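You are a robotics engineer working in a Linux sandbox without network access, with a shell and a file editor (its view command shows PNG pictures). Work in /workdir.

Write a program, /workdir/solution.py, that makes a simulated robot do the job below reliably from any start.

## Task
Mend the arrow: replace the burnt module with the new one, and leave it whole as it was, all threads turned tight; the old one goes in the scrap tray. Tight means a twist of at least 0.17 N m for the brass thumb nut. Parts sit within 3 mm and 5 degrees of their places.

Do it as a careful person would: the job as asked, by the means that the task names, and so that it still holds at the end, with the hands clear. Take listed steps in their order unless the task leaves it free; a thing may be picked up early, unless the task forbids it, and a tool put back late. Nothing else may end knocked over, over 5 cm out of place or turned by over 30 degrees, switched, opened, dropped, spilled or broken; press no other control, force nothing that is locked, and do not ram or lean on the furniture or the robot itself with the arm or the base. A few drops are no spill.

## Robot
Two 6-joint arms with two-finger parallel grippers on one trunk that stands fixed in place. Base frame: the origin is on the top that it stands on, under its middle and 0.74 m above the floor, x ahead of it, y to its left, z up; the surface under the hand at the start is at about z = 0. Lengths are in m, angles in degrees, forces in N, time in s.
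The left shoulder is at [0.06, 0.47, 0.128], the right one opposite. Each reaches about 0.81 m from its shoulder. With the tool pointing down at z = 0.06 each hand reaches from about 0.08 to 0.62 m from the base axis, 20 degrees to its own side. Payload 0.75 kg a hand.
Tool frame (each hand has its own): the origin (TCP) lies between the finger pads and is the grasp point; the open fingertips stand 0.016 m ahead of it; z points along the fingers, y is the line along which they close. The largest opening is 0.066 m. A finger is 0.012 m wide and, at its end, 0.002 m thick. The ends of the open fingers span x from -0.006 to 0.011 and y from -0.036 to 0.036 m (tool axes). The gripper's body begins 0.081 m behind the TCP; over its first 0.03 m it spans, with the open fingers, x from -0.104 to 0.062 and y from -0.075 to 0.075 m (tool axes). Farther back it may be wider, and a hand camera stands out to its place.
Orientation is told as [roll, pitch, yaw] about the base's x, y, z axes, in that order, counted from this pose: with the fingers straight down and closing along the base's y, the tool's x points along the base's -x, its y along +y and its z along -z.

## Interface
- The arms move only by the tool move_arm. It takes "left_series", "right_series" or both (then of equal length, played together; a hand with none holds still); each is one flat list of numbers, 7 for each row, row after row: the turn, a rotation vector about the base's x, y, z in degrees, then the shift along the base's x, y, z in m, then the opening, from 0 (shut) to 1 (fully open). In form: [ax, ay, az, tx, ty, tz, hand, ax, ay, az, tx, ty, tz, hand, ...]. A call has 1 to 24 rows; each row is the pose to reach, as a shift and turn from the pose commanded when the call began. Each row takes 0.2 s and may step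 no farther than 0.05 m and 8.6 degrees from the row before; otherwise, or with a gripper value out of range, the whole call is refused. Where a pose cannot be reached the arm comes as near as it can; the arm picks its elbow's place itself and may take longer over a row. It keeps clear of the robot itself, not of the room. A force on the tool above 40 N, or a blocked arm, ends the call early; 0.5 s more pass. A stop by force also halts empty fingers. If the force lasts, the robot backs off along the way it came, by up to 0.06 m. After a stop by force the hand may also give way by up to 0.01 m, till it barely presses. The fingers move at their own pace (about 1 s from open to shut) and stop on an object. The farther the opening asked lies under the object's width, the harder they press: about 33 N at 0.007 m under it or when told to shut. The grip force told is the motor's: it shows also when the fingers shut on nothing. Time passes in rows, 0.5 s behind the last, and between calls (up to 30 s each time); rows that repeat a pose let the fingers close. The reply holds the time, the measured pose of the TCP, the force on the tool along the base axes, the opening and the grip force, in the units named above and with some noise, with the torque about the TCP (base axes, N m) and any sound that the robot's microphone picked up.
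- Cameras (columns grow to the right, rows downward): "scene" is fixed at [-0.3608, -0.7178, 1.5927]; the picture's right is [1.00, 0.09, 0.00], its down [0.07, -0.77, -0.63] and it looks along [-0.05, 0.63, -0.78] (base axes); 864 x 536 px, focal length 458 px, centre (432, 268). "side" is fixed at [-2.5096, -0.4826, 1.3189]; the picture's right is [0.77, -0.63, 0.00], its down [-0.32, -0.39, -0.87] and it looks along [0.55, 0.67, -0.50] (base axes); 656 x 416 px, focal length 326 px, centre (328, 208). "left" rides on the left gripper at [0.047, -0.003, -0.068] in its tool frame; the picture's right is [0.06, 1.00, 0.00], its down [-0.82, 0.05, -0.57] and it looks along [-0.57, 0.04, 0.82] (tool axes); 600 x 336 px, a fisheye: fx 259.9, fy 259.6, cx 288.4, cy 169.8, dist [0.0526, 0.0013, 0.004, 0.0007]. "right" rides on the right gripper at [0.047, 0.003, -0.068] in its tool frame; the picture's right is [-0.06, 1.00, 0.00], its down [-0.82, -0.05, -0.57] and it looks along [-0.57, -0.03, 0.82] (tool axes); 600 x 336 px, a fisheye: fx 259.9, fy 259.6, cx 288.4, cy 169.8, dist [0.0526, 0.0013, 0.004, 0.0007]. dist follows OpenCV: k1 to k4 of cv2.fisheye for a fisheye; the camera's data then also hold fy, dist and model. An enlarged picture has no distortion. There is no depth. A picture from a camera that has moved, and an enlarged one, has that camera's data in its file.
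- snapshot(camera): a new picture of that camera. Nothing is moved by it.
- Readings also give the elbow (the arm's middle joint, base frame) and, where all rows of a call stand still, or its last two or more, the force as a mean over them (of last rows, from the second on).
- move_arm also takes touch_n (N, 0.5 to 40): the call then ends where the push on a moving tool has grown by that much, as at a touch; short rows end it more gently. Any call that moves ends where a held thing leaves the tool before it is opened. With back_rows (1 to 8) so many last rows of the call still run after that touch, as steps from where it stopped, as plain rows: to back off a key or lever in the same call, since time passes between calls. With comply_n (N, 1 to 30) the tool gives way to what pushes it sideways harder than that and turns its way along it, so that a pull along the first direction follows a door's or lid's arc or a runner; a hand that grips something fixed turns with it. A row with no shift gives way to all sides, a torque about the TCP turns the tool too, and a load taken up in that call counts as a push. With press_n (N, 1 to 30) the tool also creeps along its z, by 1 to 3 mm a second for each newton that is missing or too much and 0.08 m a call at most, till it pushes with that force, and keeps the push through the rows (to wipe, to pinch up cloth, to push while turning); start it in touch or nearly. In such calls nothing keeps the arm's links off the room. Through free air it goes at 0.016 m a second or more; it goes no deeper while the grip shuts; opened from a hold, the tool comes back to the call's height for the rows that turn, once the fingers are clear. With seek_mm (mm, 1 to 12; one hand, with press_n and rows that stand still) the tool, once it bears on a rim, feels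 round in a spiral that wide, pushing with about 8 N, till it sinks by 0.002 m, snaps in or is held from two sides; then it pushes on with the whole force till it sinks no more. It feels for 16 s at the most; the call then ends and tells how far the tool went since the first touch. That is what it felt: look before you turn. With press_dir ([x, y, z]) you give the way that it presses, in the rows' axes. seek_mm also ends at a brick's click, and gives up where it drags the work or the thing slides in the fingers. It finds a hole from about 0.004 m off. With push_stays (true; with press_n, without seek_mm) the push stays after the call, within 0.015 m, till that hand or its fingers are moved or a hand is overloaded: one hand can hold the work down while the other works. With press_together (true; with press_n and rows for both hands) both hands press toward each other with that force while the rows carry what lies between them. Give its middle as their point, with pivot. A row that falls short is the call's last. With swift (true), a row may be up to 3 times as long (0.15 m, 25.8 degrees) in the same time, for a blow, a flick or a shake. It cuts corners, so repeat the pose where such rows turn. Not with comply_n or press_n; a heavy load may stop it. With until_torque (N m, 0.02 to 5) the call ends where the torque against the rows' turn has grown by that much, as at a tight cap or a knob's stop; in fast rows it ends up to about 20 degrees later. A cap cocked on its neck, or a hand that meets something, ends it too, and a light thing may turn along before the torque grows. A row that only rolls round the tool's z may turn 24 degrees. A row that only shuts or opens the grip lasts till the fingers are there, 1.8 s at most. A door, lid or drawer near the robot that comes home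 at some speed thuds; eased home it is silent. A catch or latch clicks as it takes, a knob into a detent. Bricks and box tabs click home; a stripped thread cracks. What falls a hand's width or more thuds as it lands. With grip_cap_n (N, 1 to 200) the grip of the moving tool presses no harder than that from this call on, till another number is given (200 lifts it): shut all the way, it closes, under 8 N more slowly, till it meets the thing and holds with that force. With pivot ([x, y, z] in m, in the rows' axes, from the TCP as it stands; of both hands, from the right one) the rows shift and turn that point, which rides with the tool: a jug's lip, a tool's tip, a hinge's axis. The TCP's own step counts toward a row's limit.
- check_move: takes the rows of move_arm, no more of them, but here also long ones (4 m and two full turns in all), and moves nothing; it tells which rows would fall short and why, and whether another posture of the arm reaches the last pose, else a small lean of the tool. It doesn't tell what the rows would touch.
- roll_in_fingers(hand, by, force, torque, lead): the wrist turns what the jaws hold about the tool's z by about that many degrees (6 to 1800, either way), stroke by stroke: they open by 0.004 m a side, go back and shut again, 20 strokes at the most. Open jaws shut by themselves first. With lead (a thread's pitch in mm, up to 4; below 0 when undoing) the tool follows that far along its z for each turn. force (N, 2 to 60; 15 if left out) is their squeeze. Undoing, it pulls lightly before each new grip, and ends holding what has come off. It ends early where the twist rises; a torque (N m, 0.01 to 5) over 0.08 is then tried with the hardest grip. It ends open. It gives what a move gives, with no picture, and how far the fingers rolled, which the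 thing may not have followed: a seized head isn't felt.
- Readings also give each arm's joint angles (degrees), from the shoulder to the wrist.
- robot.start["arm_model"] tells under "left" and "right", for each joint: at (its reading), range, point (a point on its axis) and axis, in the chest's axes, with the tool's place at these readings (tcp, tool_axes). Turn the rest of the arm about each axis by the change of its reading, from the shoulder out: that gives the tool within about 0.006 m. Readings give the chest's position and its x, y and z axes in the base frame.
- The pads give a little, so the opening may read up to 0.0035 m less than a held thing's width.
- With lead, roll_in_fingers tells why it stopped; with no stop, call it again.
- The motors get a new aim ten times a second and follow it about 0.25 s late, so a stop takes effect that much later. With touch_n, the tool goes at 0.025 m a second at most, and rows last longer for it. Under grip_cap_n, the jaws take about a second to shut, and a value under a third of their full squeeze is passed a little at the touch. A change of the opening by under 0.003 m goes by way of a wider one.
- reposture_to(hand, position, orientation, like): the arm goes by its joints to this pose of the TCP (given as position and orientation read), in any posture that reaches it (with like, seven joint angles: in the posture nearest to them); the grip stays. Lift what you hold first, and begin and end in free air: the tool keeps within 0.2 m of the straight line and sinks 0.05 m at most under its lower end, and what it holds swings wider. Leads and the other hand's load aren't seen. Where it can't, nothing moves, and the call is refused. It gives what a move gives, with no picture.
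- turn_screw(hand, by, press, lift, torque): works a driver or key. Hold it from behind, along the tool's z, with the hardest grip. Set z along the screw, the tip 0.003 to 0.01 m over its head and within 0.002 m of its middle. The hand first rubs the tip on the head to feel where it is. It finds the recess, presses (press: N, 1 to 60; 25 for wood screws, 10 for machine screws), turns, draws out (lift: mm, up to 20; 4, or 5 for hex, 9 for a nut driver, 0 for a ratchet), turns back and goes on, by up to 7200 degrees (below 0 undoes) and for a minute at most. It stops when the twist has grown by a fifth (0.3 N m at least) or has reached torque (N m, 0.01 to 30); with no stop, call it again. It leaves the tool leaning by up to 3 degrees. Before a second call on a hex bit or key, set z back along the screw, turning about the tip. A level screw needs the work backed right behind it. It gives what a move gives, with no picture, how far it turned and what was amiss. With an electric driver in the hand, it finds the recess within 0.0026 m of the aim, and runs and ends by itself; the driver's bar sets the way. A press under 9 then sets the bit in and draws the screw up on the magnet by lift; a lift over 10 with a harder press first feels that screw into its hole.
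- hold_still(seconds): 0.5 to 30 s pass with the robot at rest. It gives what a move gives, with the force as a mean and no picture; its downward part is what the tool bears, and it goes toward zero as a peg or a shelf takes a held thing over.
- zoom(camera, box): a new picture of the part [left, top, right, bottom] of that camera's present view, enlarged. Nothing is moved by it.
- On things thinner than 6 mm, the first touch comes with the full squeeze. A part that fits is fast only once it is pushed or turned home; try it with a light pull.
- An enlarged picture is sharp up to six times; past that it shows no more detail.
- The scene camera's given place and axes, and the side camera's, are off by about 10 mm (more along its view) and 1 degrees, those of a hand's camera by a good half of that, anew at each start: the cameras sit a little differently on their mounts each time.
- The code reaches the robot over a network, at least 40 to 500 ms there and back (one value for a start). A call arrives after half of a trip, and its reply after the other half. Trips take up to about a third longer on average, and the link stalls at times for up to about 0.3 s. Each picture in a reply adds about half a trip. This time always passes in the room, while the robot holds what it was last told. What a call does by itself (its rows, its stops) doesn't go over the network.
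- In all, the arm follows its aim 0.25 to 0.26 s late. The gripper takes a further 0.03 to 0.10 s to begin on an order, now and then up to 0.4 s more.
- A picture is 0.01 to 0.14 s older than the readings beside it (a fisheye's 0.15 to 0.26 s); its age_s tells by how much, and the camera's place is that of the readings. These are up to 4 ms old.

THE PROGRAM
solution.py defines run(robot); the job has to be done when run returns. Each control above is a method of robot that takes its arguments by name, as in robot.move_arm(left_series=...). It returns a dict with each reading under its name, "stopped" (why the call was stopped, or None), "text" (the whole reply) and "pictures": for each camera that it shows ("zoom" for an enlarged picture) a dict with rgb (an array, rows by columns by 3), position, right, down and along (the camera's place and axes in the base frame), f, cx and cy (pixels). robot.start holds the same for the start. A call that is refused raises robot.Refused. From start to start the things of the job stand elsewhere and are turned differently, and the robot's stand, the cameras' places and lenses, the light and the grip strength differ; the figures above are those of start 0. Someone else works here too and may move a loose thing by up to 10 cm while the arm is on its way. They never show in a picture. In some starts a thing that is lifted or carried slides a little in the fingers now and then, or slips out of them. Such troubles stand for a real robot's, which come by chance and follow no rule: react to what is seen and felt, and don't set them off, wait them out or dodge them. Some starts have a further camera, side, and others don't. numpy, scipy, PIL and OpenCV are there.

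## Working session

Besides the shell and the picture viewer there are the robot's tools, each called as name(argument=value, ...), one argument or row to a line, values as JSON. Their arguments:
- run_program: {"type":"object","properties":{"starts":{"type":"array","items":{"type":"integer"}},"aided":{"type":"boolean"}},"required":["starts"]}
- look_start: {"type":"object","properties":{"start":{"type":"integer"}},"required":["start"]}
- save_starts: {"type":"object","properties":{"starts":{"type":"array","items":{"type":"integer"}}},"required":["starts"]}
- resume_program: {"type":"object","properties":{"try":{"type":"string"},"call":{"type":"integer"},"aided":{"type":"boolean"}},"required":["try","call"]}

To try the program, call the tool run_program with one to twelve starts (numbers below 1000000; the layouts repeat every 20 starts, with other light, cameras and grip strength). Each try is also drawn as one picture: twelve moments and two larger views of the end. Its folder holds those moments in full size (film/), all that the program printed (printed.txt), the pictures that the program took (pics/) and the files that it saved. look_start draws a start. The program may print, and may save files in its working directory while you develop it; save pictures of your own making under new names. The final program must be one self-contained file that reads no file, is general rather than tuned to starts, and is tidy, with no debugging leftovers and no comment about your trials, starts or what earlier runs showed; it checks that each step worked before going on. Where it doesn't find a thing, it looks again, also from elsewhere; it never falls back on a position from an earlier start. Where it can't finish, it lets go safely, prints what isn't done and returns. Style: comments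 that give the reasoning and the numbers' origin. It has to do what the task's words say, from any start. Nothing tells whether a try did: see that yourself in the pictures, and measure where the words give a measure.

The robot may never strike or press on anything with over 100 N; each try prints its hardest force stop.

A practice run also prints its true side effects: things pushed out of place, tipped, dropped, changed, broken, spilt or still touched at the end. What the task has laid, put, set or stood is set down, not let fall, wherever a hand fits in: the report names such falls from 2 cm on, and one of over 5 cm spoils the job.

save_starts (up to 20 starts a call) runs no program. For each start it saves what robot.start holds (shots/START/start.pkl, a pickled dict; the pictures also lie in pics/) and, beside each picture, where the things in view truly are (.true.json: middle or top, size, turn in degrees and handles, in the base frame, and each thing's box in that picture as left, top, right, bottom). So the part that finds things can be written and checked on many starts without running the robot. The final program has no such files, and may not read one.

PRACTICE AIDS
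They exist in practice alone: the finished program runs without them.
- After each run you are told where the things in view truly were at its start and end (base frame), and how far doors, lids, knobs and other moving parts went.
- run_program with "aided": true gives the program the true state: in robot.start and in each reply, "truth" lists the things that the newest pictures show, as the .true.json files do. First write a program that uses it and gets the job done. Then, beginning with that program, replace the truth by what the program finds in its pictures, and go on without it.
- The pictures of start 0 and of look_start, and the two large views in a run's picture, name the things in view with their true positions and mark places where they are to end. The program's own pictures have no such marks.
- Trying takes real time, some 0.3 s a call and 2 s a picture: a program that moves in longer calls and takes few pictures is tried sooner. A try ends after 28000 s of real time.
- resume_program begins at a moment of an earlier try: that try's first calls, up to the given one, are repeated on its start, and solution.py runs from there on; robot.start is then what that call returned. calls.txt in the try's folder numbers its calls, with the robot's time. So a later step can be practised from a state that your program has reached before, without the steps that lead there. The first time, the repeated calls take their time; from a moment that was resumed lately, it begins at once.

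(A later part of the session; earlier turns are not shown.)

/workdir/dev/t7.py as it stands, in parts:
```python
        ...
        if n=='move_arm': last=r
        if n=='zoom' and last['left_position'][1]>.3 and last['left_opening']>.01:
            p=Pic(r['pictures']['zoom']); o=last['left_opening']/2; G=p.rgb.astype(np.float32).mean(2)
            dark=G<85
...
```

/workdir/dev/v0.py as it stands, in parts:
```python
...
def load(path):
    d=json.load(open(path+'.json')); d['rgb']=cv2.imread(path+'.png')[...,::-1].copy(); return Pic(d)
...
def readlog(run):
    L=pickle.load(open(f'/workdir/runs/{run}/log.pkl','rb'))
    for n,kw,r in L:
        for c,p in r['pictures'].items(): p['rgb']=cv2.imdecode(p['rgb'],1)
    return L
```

View /workdir/pics/m.png

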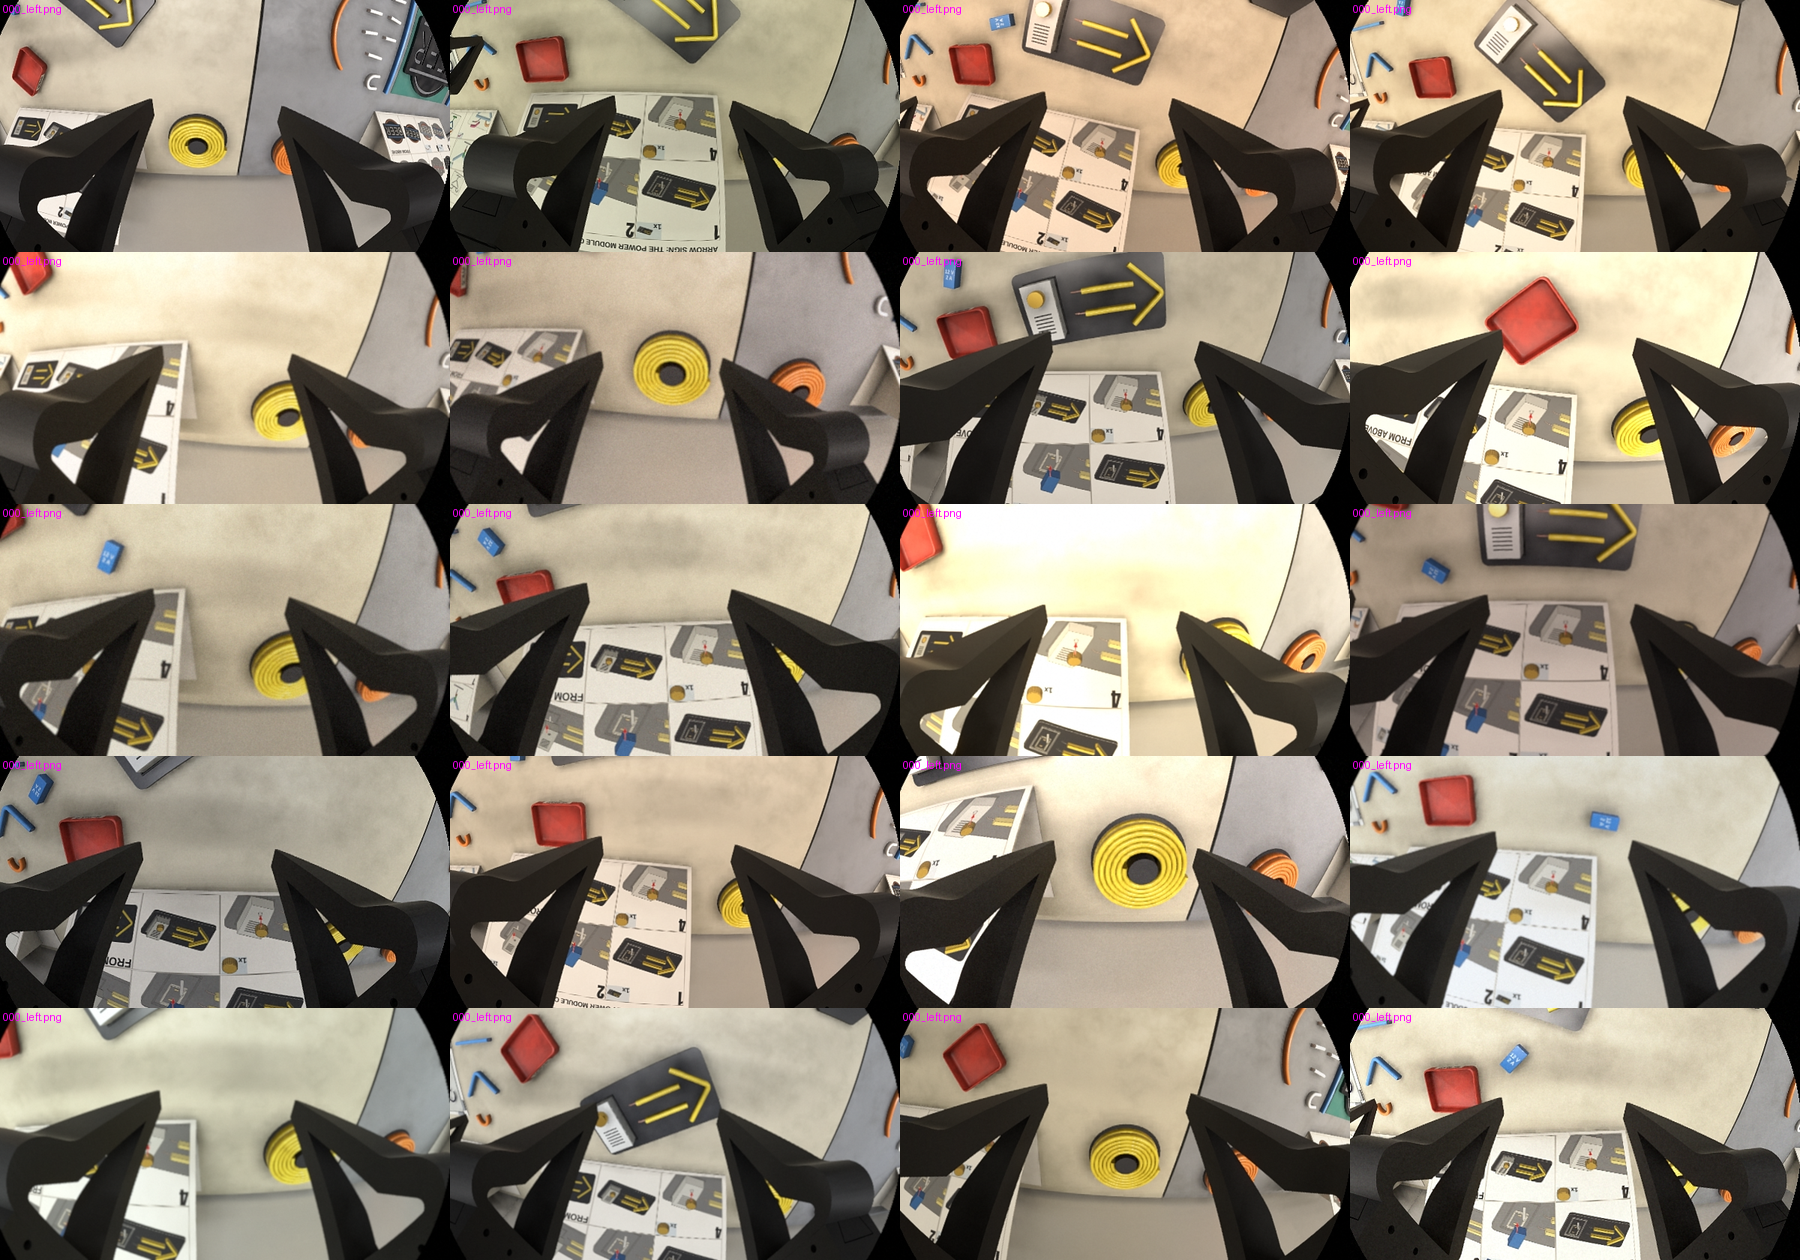

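View /workdir/pics/m2.png

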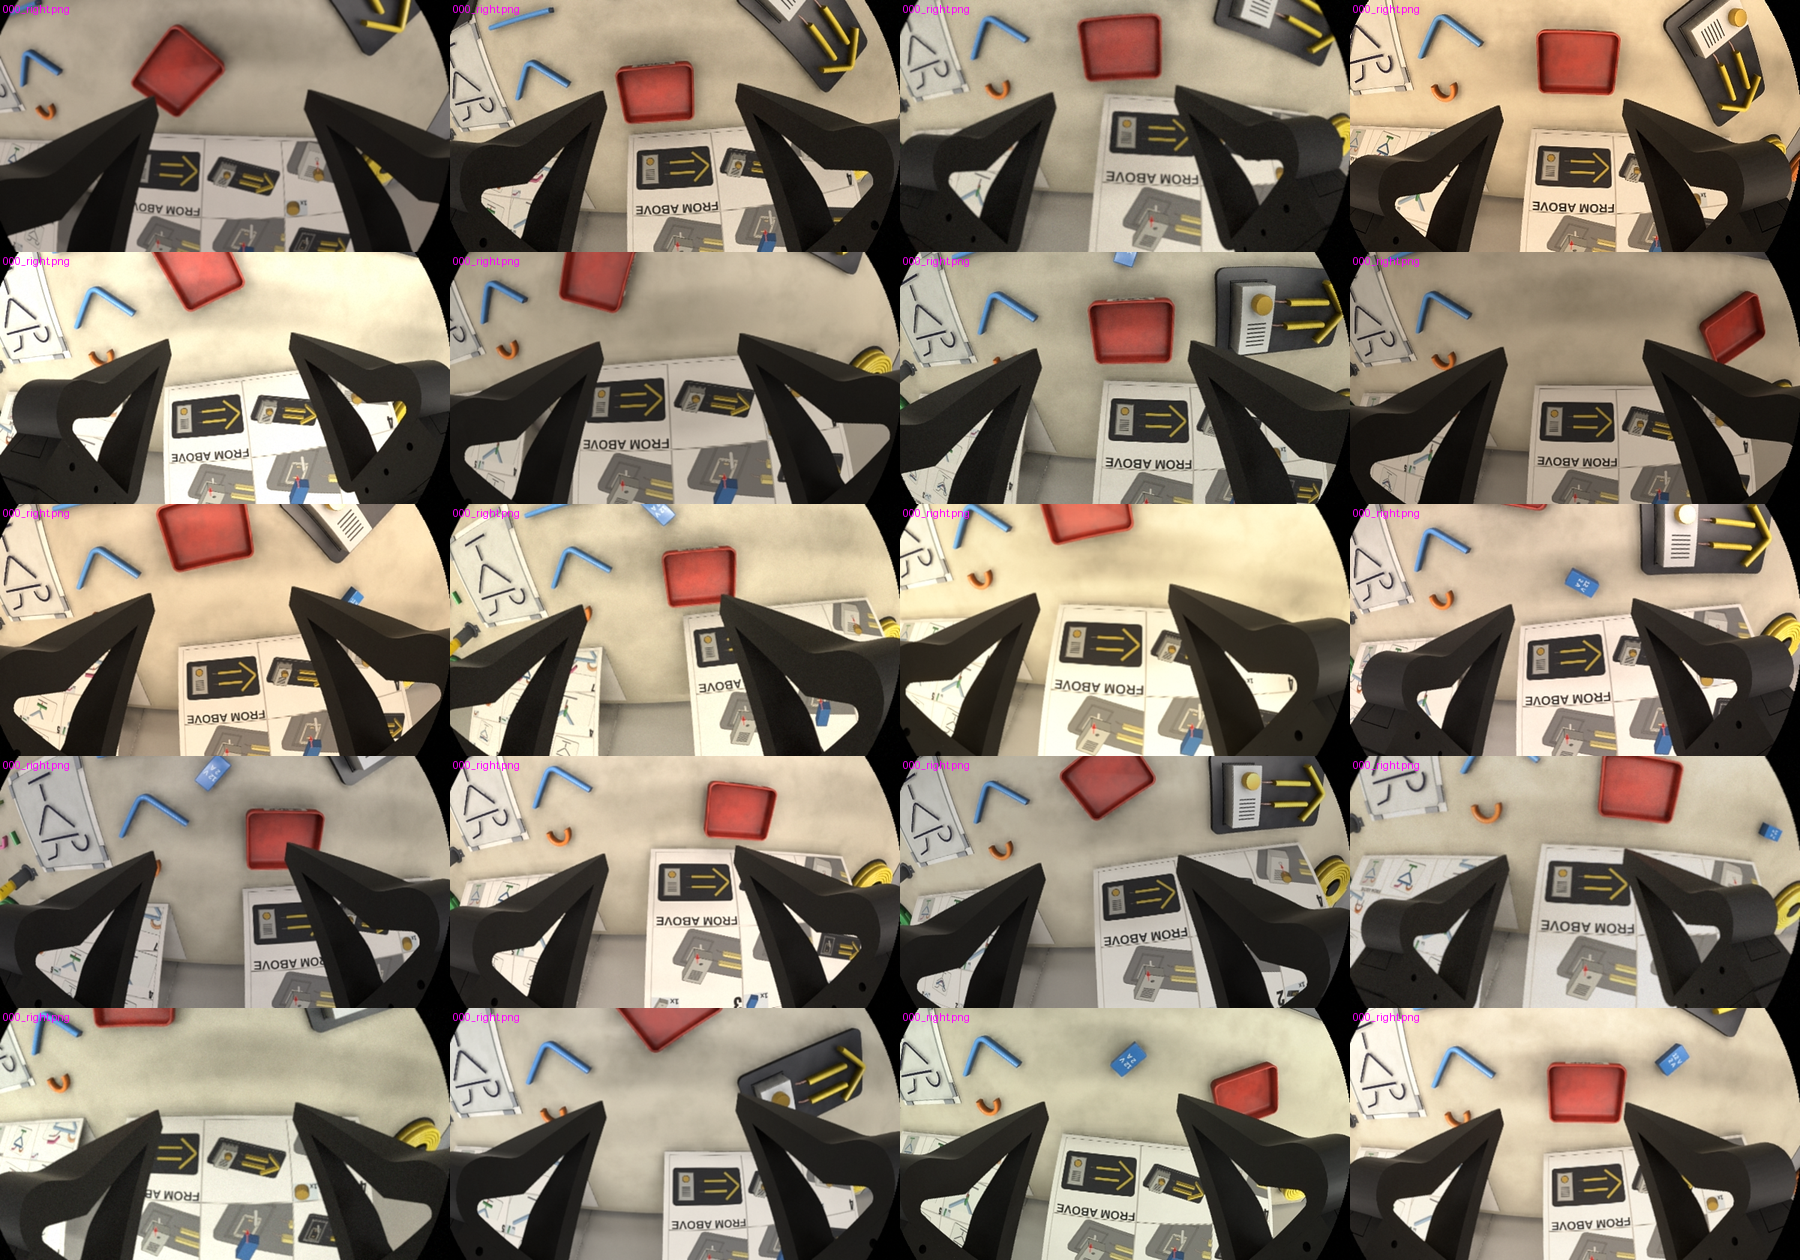

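```bash
cd /workdir/dev; cat > a_base.py <<'EOF'
import cv2
import numpy as np
from scipy.ndimage import map_coordinates
from scipy.spatial.transform import Rotation

MM = 0.001
DEG = np.pi / 180


class Trouble(Exception):
    """A step has not worked; the text says what was seen or felt."""


# ---------------------------------------------------------------- poses (4 x 4 matrices)

def frame(turn=np.eye(3), place=(0, 0, 0)):
    pose = np.eye(4)
    pose[:3, :3], pose[:3, 3] = turn, place
    return pose


def shift(x=0.0, y=0.0, z=0.0):
    return frame(place=(x, y, z))


def spin(x=0.0, y=0.0, z=0.0):
    return frame(Rotation.from_rotvec([x, y, z]).as_matrix())


def flat(x, y, yaw, z=0.0):
    return shift(x, y, z) @ spin(z=yaw)


def nudge(six):
    return shift(*six[:3]) @ spin(*six[3:])


def inverse(pose):
    return frame(pose[:3, :3].T, -pose[:3, :3].T @ pose[:3, 3])


def apply(pose, points):
    return np.asarray(points, float) @ pose[:3, :3].T + pose[:3, 3]


def gap(to, origin):
    """Shift and rotation vector that lead from one pose to another, in their common axes."""
    turn = Rotation.from_matrix(to[:3, :3] @ origin[:3, :3].T).as_rotvec()
    return np.r_[to[:3, 3] - origin[:3, 3], turn]


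def between(a, b, part):
    d = gap(b, a) * part
    return frame(spin(*d[3:])[:3, :3] @ a[:3, :3], a[:3, 3] + d[:3])


def yaw_of(pose):
    return np.arctan2(pose[1, 0], pose[0, 0])


def wrap(angle):
    return (angle + np.pi) % (2 * np.pi) - np.pi


def norm(vector):
    return float(np.linalg.norm(vector))


def orthonormal(columns):
    u, _, v = np.linalg.svd(np.array(columns, float).T)
    return u @ v


DOWN = spin(y=np.pi)        # the tool with its fingers straight down, closing along y


def read_pose(reply, side):
    turn = Rotation.from_euler('xyz', reply[side + '_orientation'], degrees=True).as_matrix()
    return frame(turn @ DOWN[:3, :3], reply[side + '_position'])
EOF
cat > b_vision.py <<'EOF'


# ---------------------------------------------------------------- pictures

LIGHT, YELLOW, BLUE, RED = range(4)     # the channels in which edges are sought


class View:
    """One picture with its lens. `pose` (camera in the world) and `masked` (pixels covered
    by the fingers) are filled in by the arm that took it."""

    def __init__(self, data):
        self.focal = np.array([data['f'], data.get('fy', data['f'])])
        self.middle = np.array([data['cx'], data['cy']]) - 0.5
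        self.dist = data.get('dist')
        self.pose = frame(orthonormal([data['right'], data['down'], data['along']]), data['position'])
        rgb = data['rgb'].astype(np.float32)
        self.size = np.array(rgb.shape[1::-1])
        self.masked = np.zeros(rgb.shape[:2], bool)
        # The pale bench fills most of the brighter part of any picture, so it serves as the
        # white reference against exposure and colour cast.
        grey = rgb.mean(2)
        low, high = np.percentile(grey, [72, 92])
        self.rgb = rgb / np.maximum(np.median(rgb[(grey >= low) & (grey <= high)], axis=0), 20)
        r, g, b = self.rgb.transpose(2, 0, 1)
        self.channels = np.stack([(r + g + b) / 3, (r + g) / 2 - b, b - r, r - g])

    def project(self, points):
        """Pixels of points that are given in the camera's frame."""
        xy, z = points[..., :2], points[..., 2]
        if self.dist is None:
            scale = 1 / np.maximum(z, 1e-4)
        else:
            r = np.linalg.norm(xy, axis=-1) + 1e-12
            t = np.arctan2(r, z)
            scale = t * np.polyval([*self.dist[::-1], 1], t * t) / r
        return xy * scale[..., None] * self.focal + self.middle

    def pixels(self, points):
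        return self.project(apply(inverse(self.pose), points))

    def shows(self, pixels):
        inside = ((pixels > 3) & (pixels < self.size - 4)).all(-1)
        if self.dist is not None:       # a fisheye's picture is black beyond about 67 degrees
            inside &= np.linalg.norm((pixels - self.middle) / self.focal, axis=-1) < 1.17
        i = np.clip(np.round(pixels), 0, self.size - 1).astype(int)
        return inside & ~self.masked[i[..., 1], i[..., 0]]

    def sample(self, channel, pixels):
        where = [np.broadcast_to(channel, pixels.shape[:-1]), pixels[..., 1], pixels[..., 0]]
        return map_coordinates(self.channels, where, order=1, mode='nearest')


# An edge model is a table with one row for each point on an edge: its place (3), the edge's
# direction (3), a direction across it (3), the channel, and whether that channel rises (+1)
# or falls (-1) across the edge, or may do either (0).

def edge(a, b, across, channel, sign, step=2 * MM):
    a, b = np.array(a, float), np.array(b, float)
    count = max(2, int(norm(b - a) / step) + 1)
    rest = np.r_[(b - a) / norm(b - a), across, channel, sign]
    return np.hstack([np.linspace(a, b, count), np.tile(rest, (count, 1))])


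def ring(centre, radius, channel, sign, count=40):
    t = np.arange(count) * 2 * np.pi / count
    out = np.c_[np.cos(t), np.sin(t), 0 * t]
    return np.hstack([np.array(centre) + radius * out, np.cross([0, 0, 1], out), out,
                      np.tile([channel, sign], (count, 1))])


def bar_outline(eye, a, b, section, channel, sign, step=2 * MM):
    """The two outline edges, seen from `eye`, of a convex section that runs from a to b."""
    a, b, section = np.array(a, float), np.array(b, float), np.array(section, float)
    along = (b - a) / norm(b - a)
    rays = a + section - eye
    rays -= np.outer(rays @ along, along)
    ahead = rays.mean(0)
    bearing = np.arctan2(rays @ np.cross(along, ahead), rays @ ahead)
    return np.vstack([edge(a + section[i], b + section[i], way * np.cross(along, rays[i]) / norm(rays[i]),
                           channel, sign, step)
                      for i, way in ((bearing.argmax(), 1), (bearing.argmin(), -1))])


def box_outline(eye, size, channel, sign, corner=2 * MM, step=2 * MM, axes=(0, 1, 2)):
    """The outline of a box that stands on its frame's origin; its corners are left out."""
    half, rows = np.diag(size) / 2, []
    for i in axes:
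        u, v, end = half[i - 1], half[i - 2], half[i] * (1 - 2 * corner / size[i])
        over = all(abs(eye - half[2])[j] < size[j] / 2 for j in range(3) if j != i)
        if not over:
            rows.append(bar_outline(eye, half[2] - end, half[2] + end, [u + v, u - v, -u - v, v - u],
                                    channel, sign, step))
    return np.vstack(rows)


def behind_box(eye, points, pose, size, margin=0.0):
    """Which points a box (standing on the origin of `pose`) hides from the eye."""
    back = inverse(pose @ shift(z=size[2] / 2))
    eye, half = apply(back, eye), np.array(size) / 2 + margin
    rays = apply(back, points) - eye
    rays[abs(rays) < 1e-9] = 1e-9
    a, b = (-half - eye) / rays, (half - eye) / rays
    enter, leave = np.minimum(a, b).max(1), np.maximum(a, b).min(1)
    return (enter < leave) & (enter < 0.99) & (leave > 0)


def edge_normals(view, pose, rows):
    """Where the rows fall in the picture, with unit vectors along and across each edge."""
    points = apply(pose, rows[:, :3])
    pixels = view.project(points)
    along, across = (view.project(points + 1e-4 * rows[:, i:i + 3] @ pose[:3, :3].T) - pixels for i in (3, 6))
    along /= np.linalg.norm(along, axis=1, keepdims=True) + 1e-12
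    normal = along[:, ::-1] * [-1, 1]
    normal *= np.where((normal * across).sum(1) < 0, -1, 1)[:, None]
    return pixels, along, normal


def seek_edges(view, pose, rows, reach):
    """For each row, the likeliest step in the picture within about `reach` pixels of it."""
    pixels, along, normal = edge_normals(view, pose, rows)
    steps = np.arange(-int(1.5 * reach) - 3, int(1.5 * reach) + 4.0)
    spots = (pixels[:, None, None] + normal[:, None, None] * steps[:, None, None]
             + along[:, None, None] * np.array([-1.5, 0, 1.5])[:, None])
    profile = view.sample(rows[:, 9, None, None], spots).mean(2)
    slope = (profile[:, 2:] - profile[:, :-2]) / 2
    slope = np.where(rows[:, 10:] == 0, abs(slope), slope * rows[:, 10:])
    peak = (slope[:, 1:-1] >= slope[:, 2:]) & (slope[:, 1:-1] > slope[:, :-2])
    score = peak * np.sqrt(np.maximum(slope[:, 1:-1], 0)) * np.exp(-0.5 * (steps[2:-2] / reach) ** 2)
    best, each = score.argmax(1), np.arange(len(rows))
    left, top, right = (slope[each, best + k] for k in range(3))
    offset = steps[best + 2] + np.clip(0.5 * (left - right) / np.minimum(left - 2 * top + right, -1e-9), -0.5, 0.5)
    # Grain makes steps of up to 1 % of the bench's brightness a pixel; from 3 % on it is an edge.
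    weight = np.clip((top - 0.01) / 0.02, 0, 1) * (score.max(1) > 0)
    return pixels + normal * offset[:, None], normal, weight


class Fit:
    """A model's pose in the world, as found in pictures. `share` is the part of its visible
    edge points that lie on an edge, `count` their number, `sigma` the pose's uncertainty."""

    def __init__(self, pose, share, count, covariance):
        self.pose, self.share, self.count, self.covariance = pose, share, count, covariance
        self.sigma = np.sqrt(np.diag(covariance))


def fit_edges(shots, guess, freedom, reach, hidden_by=()):
    """Move a model from `guess` until its edges lie on those of the pictures.

    shots: pairs of a view and a model (a function of the eye's place in the model's frame);
    freedom: how far the pose may be from the guess, along and about the model's own axes;
    reach: how far off (radians, seen from the camera) edges are sought at first;
    hidden_by: (pose, size) of boxes that may stand in the way."""
    x, prior = np.zeros(6), np.diag(1 / np.array(freedom) ** 2)
    reaches = [reach * 0.62 ** k for k in range(12) if reach * 0.62 ** k > 0.006] + [0.006, 0.006]
    for angle in reaches:
        pose, found = guess @ nudge(x), []
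        for view, model in shots:
            to_camera = inverse(view.pose)
            rows = model(apply(inverse(pose), view.pose[:3, 3]))
            points = apply(pose, rows[:, :3])
            keep = view.shows(view.pixels(points))
            for box in hidden_by:
                keep &= ~behind_box(view.pose[:3, 3], points, *box, margin=1.5 * MM)
            if keep.any():
                rows = rows[keep]
                found.append((view, to_camera, rows, *seek_edges(view, to_camera @ pose, rows, angle * view.focal[0])))
        if not found:
            return Fit(guess, 0.0, 0, np.linalg.inv(prior))

        def misses(six):        # in radians, so that enlarged pictures count alike
            moved = guess @ nudge(six)
            return np.concatenate([((view.project(apply(to_camera @ moved, rows[:, :3])) - spot) * normal).sum(1)
                                   / view.focal[0] for view, to_camera, rows, spot, normal, _ in found])

        strength = np.concatenate([f[-1] for f in found])
        miss = misses(x)
        slopes = np.stack([misses(x + 1e-6 * unit) - miss for unit in np.eye(6)], 1) / 1e-6
        for k in range(5):
            scale = max(0.002, angle / (1.5 + k))
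            # Neighbouring points err together, so five of them count as one.
            weight = strength / (1 + (miss / scale) ** 2) ** 2 / scale ** 2 / 5
            information = slopes.T @ (slopes * weight[:, None]) + prior
            change = -np.linalg.solve(information, slopes.T @ (weight * miss) + prior @ x)
            x, miss = x + change, miss + slopes @ change
    good = (abs(miss) < 0.004) & (strength > 0.25)
    return Fit(guess @ nudge(x), good.mean(), int(good.sum()), np.linalg.inv(information))


def best_start(shots, starts, width):
    """Of many poses, the one at which the model's edges have most contrast across `width`
    radians. It takes a fit past the wrong edges that lie near the right ones."""
    score = np.zeros(len(starts))
    middle = starts[len(starts) // 2]
    for view, model in shots:
        rows = model(apply(inverse(middle), view.pose[:3, 3]))
        to_camera = inverse(view.pose)
        normal = edge_normals(view, to_camera @ middle, rows)[2] * width * view.focal[0]
        poses = to_camera @ np.array(starts)
        pixels = view.project(np.einsum('kij,nj->kni', poses[:, :3, :3], rows[:, :3]) + poses[:, None, :3, 3])
        step = view.sample(rows[:, 9], pixels + normal) - view.sample(rows[:, 9], pixels - normal)
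        step = np.where(rows[:, 10] == 0, abs(step) / 2, step * rows[:, 10])
        score += (np.clip(step, -0.35, 0.35) * view.shows(pixels)).sum(1)
    return starts[int(score.argmax())]


def grid(*axes):
    return np.stack(np.meshgrid(*axes, indexing='ij'), -1).reshape(-1, len(axes))


def span(half, step):
    return np.arange(-round(half / step), round(half / step) + 1) * step


# The outline of one finger in the tool's frame, y counted outward from its pad. It was
# triangulated from pictures at several openings: the outer edge on the camera's side, the tip,
# and the pad's edge on the far side.
FINGER_BACK = np.array([(8.4, 1.55, 16), (14.29, 15.16, -14)]) * MM
FINGER_TIP = np.array([(8.4, -0.05, 16), (-1.4, -0.1, 16)]) * MM
FINGER_FAR = np.array([(-1.4, -0.14, 16), (-16.14, 4.02, -24)]) * MM
# A generous polygon round all that a finger covers in its hand's picture.
FINGER_COVER = np.array([(-2.5, -1, 16), (9.5, -1, 17), (9.5, 2, 17), (17, 17, -17), (25, 17, -30), (25, 120, -30),
                         (0, 120, -90), (-40, 7, -90)]) * MM


def on_finger(points, way, opening):
    return (points + [0, opening / 2, 0]) * [1, way, 1]


def finger_model(opening):
    rows = []
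    for way in (1, -1):
        for ends, part, out, step in ((FINGER_BACK, (0.05, 0.9), (1, 0, 0), 1.2), (FINGER_TIP, (0.2, 0.8), (0, -way, 0), 0.5),
                                      (FINGER_FAR, (0.05, 1.0), (0, -way, 0), 1.5)):
            a, b = on_finger(ends, way, opening)
            rows.append(edge(a + (b - a) * part[0], a + (b - a) * part[1], out, LIGHT, 1, step * MM))
    return lambda eye: np.vstack(rows)


def find_mount(pictures, told):
    """The camera's true pose in the tool's frame, from (view, opening) pairs that show the bare
    fingers. The told mount is off by some 5 mm and half a degree."""
    shots = []
    for view, opening in pictures:
        view.pose, view.masked = told, np.zeros_like(view.masked)
        shots.append((view, finger_model(opening)))
    starts = [shift(*d) for d in grid(*[span(20 * MM, 2.5 * MM)] * 3)]
    guess = best_start(shots, starts, 0.025)
    fit = fit_edges(shots, guess, [10 * MM] * 3 + [0.7 * DEG] * 3, 0.03)
    return inverse(fit.pose) @ told, fit


def mask_fingers(view, mount, opening):
    mask = np.zeros(view.masked.shape, np.uint8)
    for way in (1, -1):
        corners = on_finger(FINGER_COVER, way, opening)
        outline = np.vstack([np.linspace(a, b, 12) for a, b in zip(corners, np.roll(corners, -1, 0))])
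        pixels = np.clip(view.project(apply(inverse(mount), outline)), -5000, 5000)
        cv2.fillPoly(mask, [pixels.round().astype(np.int32)], 1)
    view.masked = mask > 0
EOF
cat > dbg.py <<'EOF'
import pickle, cv2, numpy as np
np.set_printoptions(suppress=True,linewidth=200,precision=2)
def save(n,img): cv2.imwrite('/workdir/pics/'+n+'.png',np.ascontiguousarray(img[...,::-1]))
def readlog(run):
    L=pickle.load(open(f'/workdir/runs/{run}/log.pkl','rb'))
    for n,kw,r in L:
        for c,p in r['pictures'].items(): p['rgb']=cv2.imdecode(p['rgb'],1)
    return L
def tile(ims,cols):
    h=max(i.shape[0] for i in ims); w=max(i.shape[1] for i in ims)
    o=np.zeros((h*((len(ims)+cols-1)//cols),w*min(cols,len(ims)),3),np.uint8)
    for k,i in enumerate(ims): o[k//cols*h:k//cols*h+i.shape[0],k%cols*w:k%cols*w+i.shape[1]]=i
    return o
def overlay(view,pose,model,sc=1.0,img=None,text='',col=(255,0,255),hidden_by=()):
    if img is None:
        img=np.clip(view.rgb*210,0,255).astype(np.uint8); img[view.masked,2]=90
        img=cv2.resize(img,None,fx=sc,fy=sc,interpolation=cv2.INTER_CUBIC)
    if model is not None:
        rows=model(apply(inverse(pose),view.pose[:3,3])); P=apply(pose,rows[:,:3]); uv=view.pixels(P); ok=view.shows(uv)
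        for box in hidden_by: ok&=~behind_box(view.pose[:3,3],P,*box,margin=.0015)
        if ok.any():
            rows=rows[ok]; uv=uv[ok]
            q,n,w=seek_edges(view,inverse(view.pose)@pose,rows,0.006*view.focal[0]); good=(abs(((q-uv)*n).sum(1))/view.focal[0]<.004)&(w>.25)
            for p,g in zip((uv+.5)*sc-.5,good): cv2.circle(img,tuple(np.round(p*16).astype(int)),14,(0,255,0) if g else col,-1,cv2.LINE_AA,4)
    if text: cv2.putText(img,text,(4,img.shape[0]-6),0,.45,(255,255,0),1,cv2.LINE_AA)
    return img
EOF
cat > t8.py <<'EOF'
for f in ('a_base','b_vision','dbg'): exec(open(f+'.py').read())
import time
ims=[];D=[]
for s in range(20):
    st=pickle.load(open(f'../shots/{s}/start.pkl','rb'))
    for side in ('left','right'):
        v=View(st['pictures'][side]); told=inverse(read_pose(st,side))@v.pose; o=st[side+'_opening']
        t=time.time(); X,fit=find_mount([(v,o)],told); d=gap(X,told); D.append(d)
        print(s,side,round(fit.share,2),d[:3]*1000,d[3:]/DEG,fit.sigma[:3]*1000,round(time.time()-t,2))
        v.pose=X; im=overlay(v,np.eye(4),finger_model(o),.75); mask_fingers(v,X,o)
        m=cv2.resize(v.masked.astype(np.uint8),im.shape[1::-1]); cs,_=cv2.findContours(m,cv2.RETR_LIST,cv2.CHAIN_APPROX_NONE); cv2.drawContours(im,cs,-1,(0,200,255),1)
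        ims.append(im)
D=np.array(D); print(D.mean(0)*1000,D.std(0)*1000)
save('m',tile(ims[:20],4)); save('m2',tile(ims[20:],4))
EOF
python3 t8.py
```

```text
0 left 0.98 [ 5.7  -0.57 -1.18] [-0.27  0.06 -0.23] [0.08 0.12 0.19] 0.5
0 right 1.0 [-4.92 -6.75 10.74] [ 0.34 -0.26 -0.23] [0.06 0.11 0.15] 0.44
1 left 0.97 [  8.06  -5.57 -11.67] [-0.73  0.26  0.53] [0.1  0.12 0.24] 0.43
1 right 0.99 [-2.24 -2.69 -1.95] [-0.09 -0.21  0.04] [0.07 0.11 0.18] 0.42
2 left 0.99 [ 3.39  2.94 -5.03] [-0.3   0.22 -0.26] [0.08 0.12 0.2 ] 0.43
2 right 0.95 [  1.98   1.47 -10.01] [0.18 0.13 0.02] [0.09 0.12 0.23] 0.45
3 left 0.99 [ 3.64  1.44 -6.43] [-0.31 -0.2   0.13] [0.08 0.12 0.21] 0.41
3 right 1.0 [ 6.14  3.63 -5.74] [ 0.44  0.49 -0.05] [0.09 0.12 0.21] 0.41
4 left 1.0 [ 4.1  -5.72 -2.01] [ 0.11 -0.11 -0.11] [0.09 0.12 0.21] 0.41
4 right 0.99 [  0.54  -6.71 -11.78] [ 0.24 -0.09  0.39] [0.08 0.11 0.22] 0.41
5 left 0.98 [ 9.71  1.2  -6.91] [-0.13 -0.13 -0.15] [0.09 0.13 0.22] 0.42
5 right 0.97 [-4.61 -2.51  1.33] [-0.32  0.07  0.31] [0.07 0.11 0.18] 0.42
6 left 0.98 [-7.72 -5.15  7.08] [-0.66 -0.2  -0.39] [0.06 0.1  0.16] 0.42
6 right 0.92 [-5.69  0.47 10.72] [ 0.16 -0.   -0.3 ] [0.06 0.11 0.15] 0.41
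7 left 0.96 [-4.93 -2.13 -2.41] [-0.32  0.   -0.22] [0.07 0.1  0.2 ] 0.41
7 right 1.0 [-2.08 -3.29  3.56] [ 0.28 -0.17  0.15] [0.07 0.11 0.17] 0.4
8 left 0.98 [-2.65 -2.53  0.17] [ 0.08  0.03 -0.37] [0.08 0.11 0.2 ] 0.41
8 right 0.98 [-4.52 -2.56  1.72] [ 0.53 -0.17 -0.2 ] [0.06 0.1  0.17] 0.4
9 left 1.0 [-7.31  3.71  3.35] [-0.41  0.4   0.21] [0.06 0.1  0.16] 0.41
9 right 0.94 [-1.66  7.44  2.97] [-0.28  0.47  0.53] [0.08 0.11 0.19] 0.31
10 left 0.97 [4.79 0.61 3.17] [-0.48  0.01  0.  ] [0.08 0.12 0.18] 0.38
10 right 0.96 [-3.47  6.7  -2.31] [ 0.02 -0.24 -0.01] [0.07 0.1  0.2 ] 0.3
11 left 0.97 [-3.48  1.19  8.23] [-0.12  0.43 -0.75] [0.07 0.11 0.16] 0.4
11 right 0.98 [ 6.95 -2.27 -9.18] [0.52 0.19 0.02] [0.09 0.12 0.22] 0.31
12 left 0.98 [-1.15  3.35 -1.06] [-0.43  0.06 -0.43] [0.07 0.12 0.19] 0.29
12 right 0.98 [-0.08 -2.3  -1.89] [-0.22 -0.11  0.57] [0.07 0.11 0.19] 0.29
13 left 0.97 [-2.68 -1.32 -2.79] [-0.23 -0.23 -0.29] [0.07 0.11 0.19] 0.44
13 right 0.99 [ 1.65 -1.27 -2.98] [-0.01 -0.02  0.64] [0.08 0.11 0.19] 0.43
14 left 0.98 [-3.89 -3.8   4.88] [-0.15 -0.31  0.45] [0.07 0.1  0.17] 0.43
14 right 1.0 [2.48 3.41 3.66] [-0.26 -0.07  0.2 ] [0.08 0.12 0.18] 0.41
15 left 1.0 [-6.45  0.48 -1.31] [-0.24 -0.01 -0.7 ] [0.07 0.1  0.18] 0.42
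15 right 0.94 [  8.09   0.43 -13.29] [ 0.18  0.05 -0.37] [0.1  0.12 0.24] 0.41
16 left 0.98 [-2.37 -4.75  0.13] [ 0.41 -0.39 -0.31] [0.07 0.1  0.19] 0.31
16 right 0.92 [ 2.17 -5.24  2.21] [-0.03 -0.09  0.33] [0.08 0.12 0.19] 0.35
17 left 0.98 [ 6.73  3.9  -6.26] [-0.19 -0.36 -0.08] [0.09 0.12 0.22] 0.3
17 right 0.93 [-2.05 -0.5  -0.83] [0.71 0.02 0.56] [0.08 0.12 0.19] 0.29
18 left 0.99 [-7.71 -1.07  2.8 ] [-0.17  0.23 -0.6 ] [0.06 0.1  0.17] 0.36
18 right 0.98 [-0.66  3.12 -1.7 ] [ 0.25 -0.25  0.16] [0.07 0.11 0.19] 0.36
19 left 0.96 [ 3.32 -0.07 -7.57] [-0.6  -0.16  0.4 ] [0.08 0.12 0.21] 0.51
19 right 0.98 [ 4.94  2.42 -6.06] [ 0.35  0.28 -0.36] [0.09 0.12 0.21] 0.57
[ 0.05 -0.52 -1.39 -0.95 -0.17 -0.32] [4.8  3.5  5.77 5.96 3.92 6.28]
```

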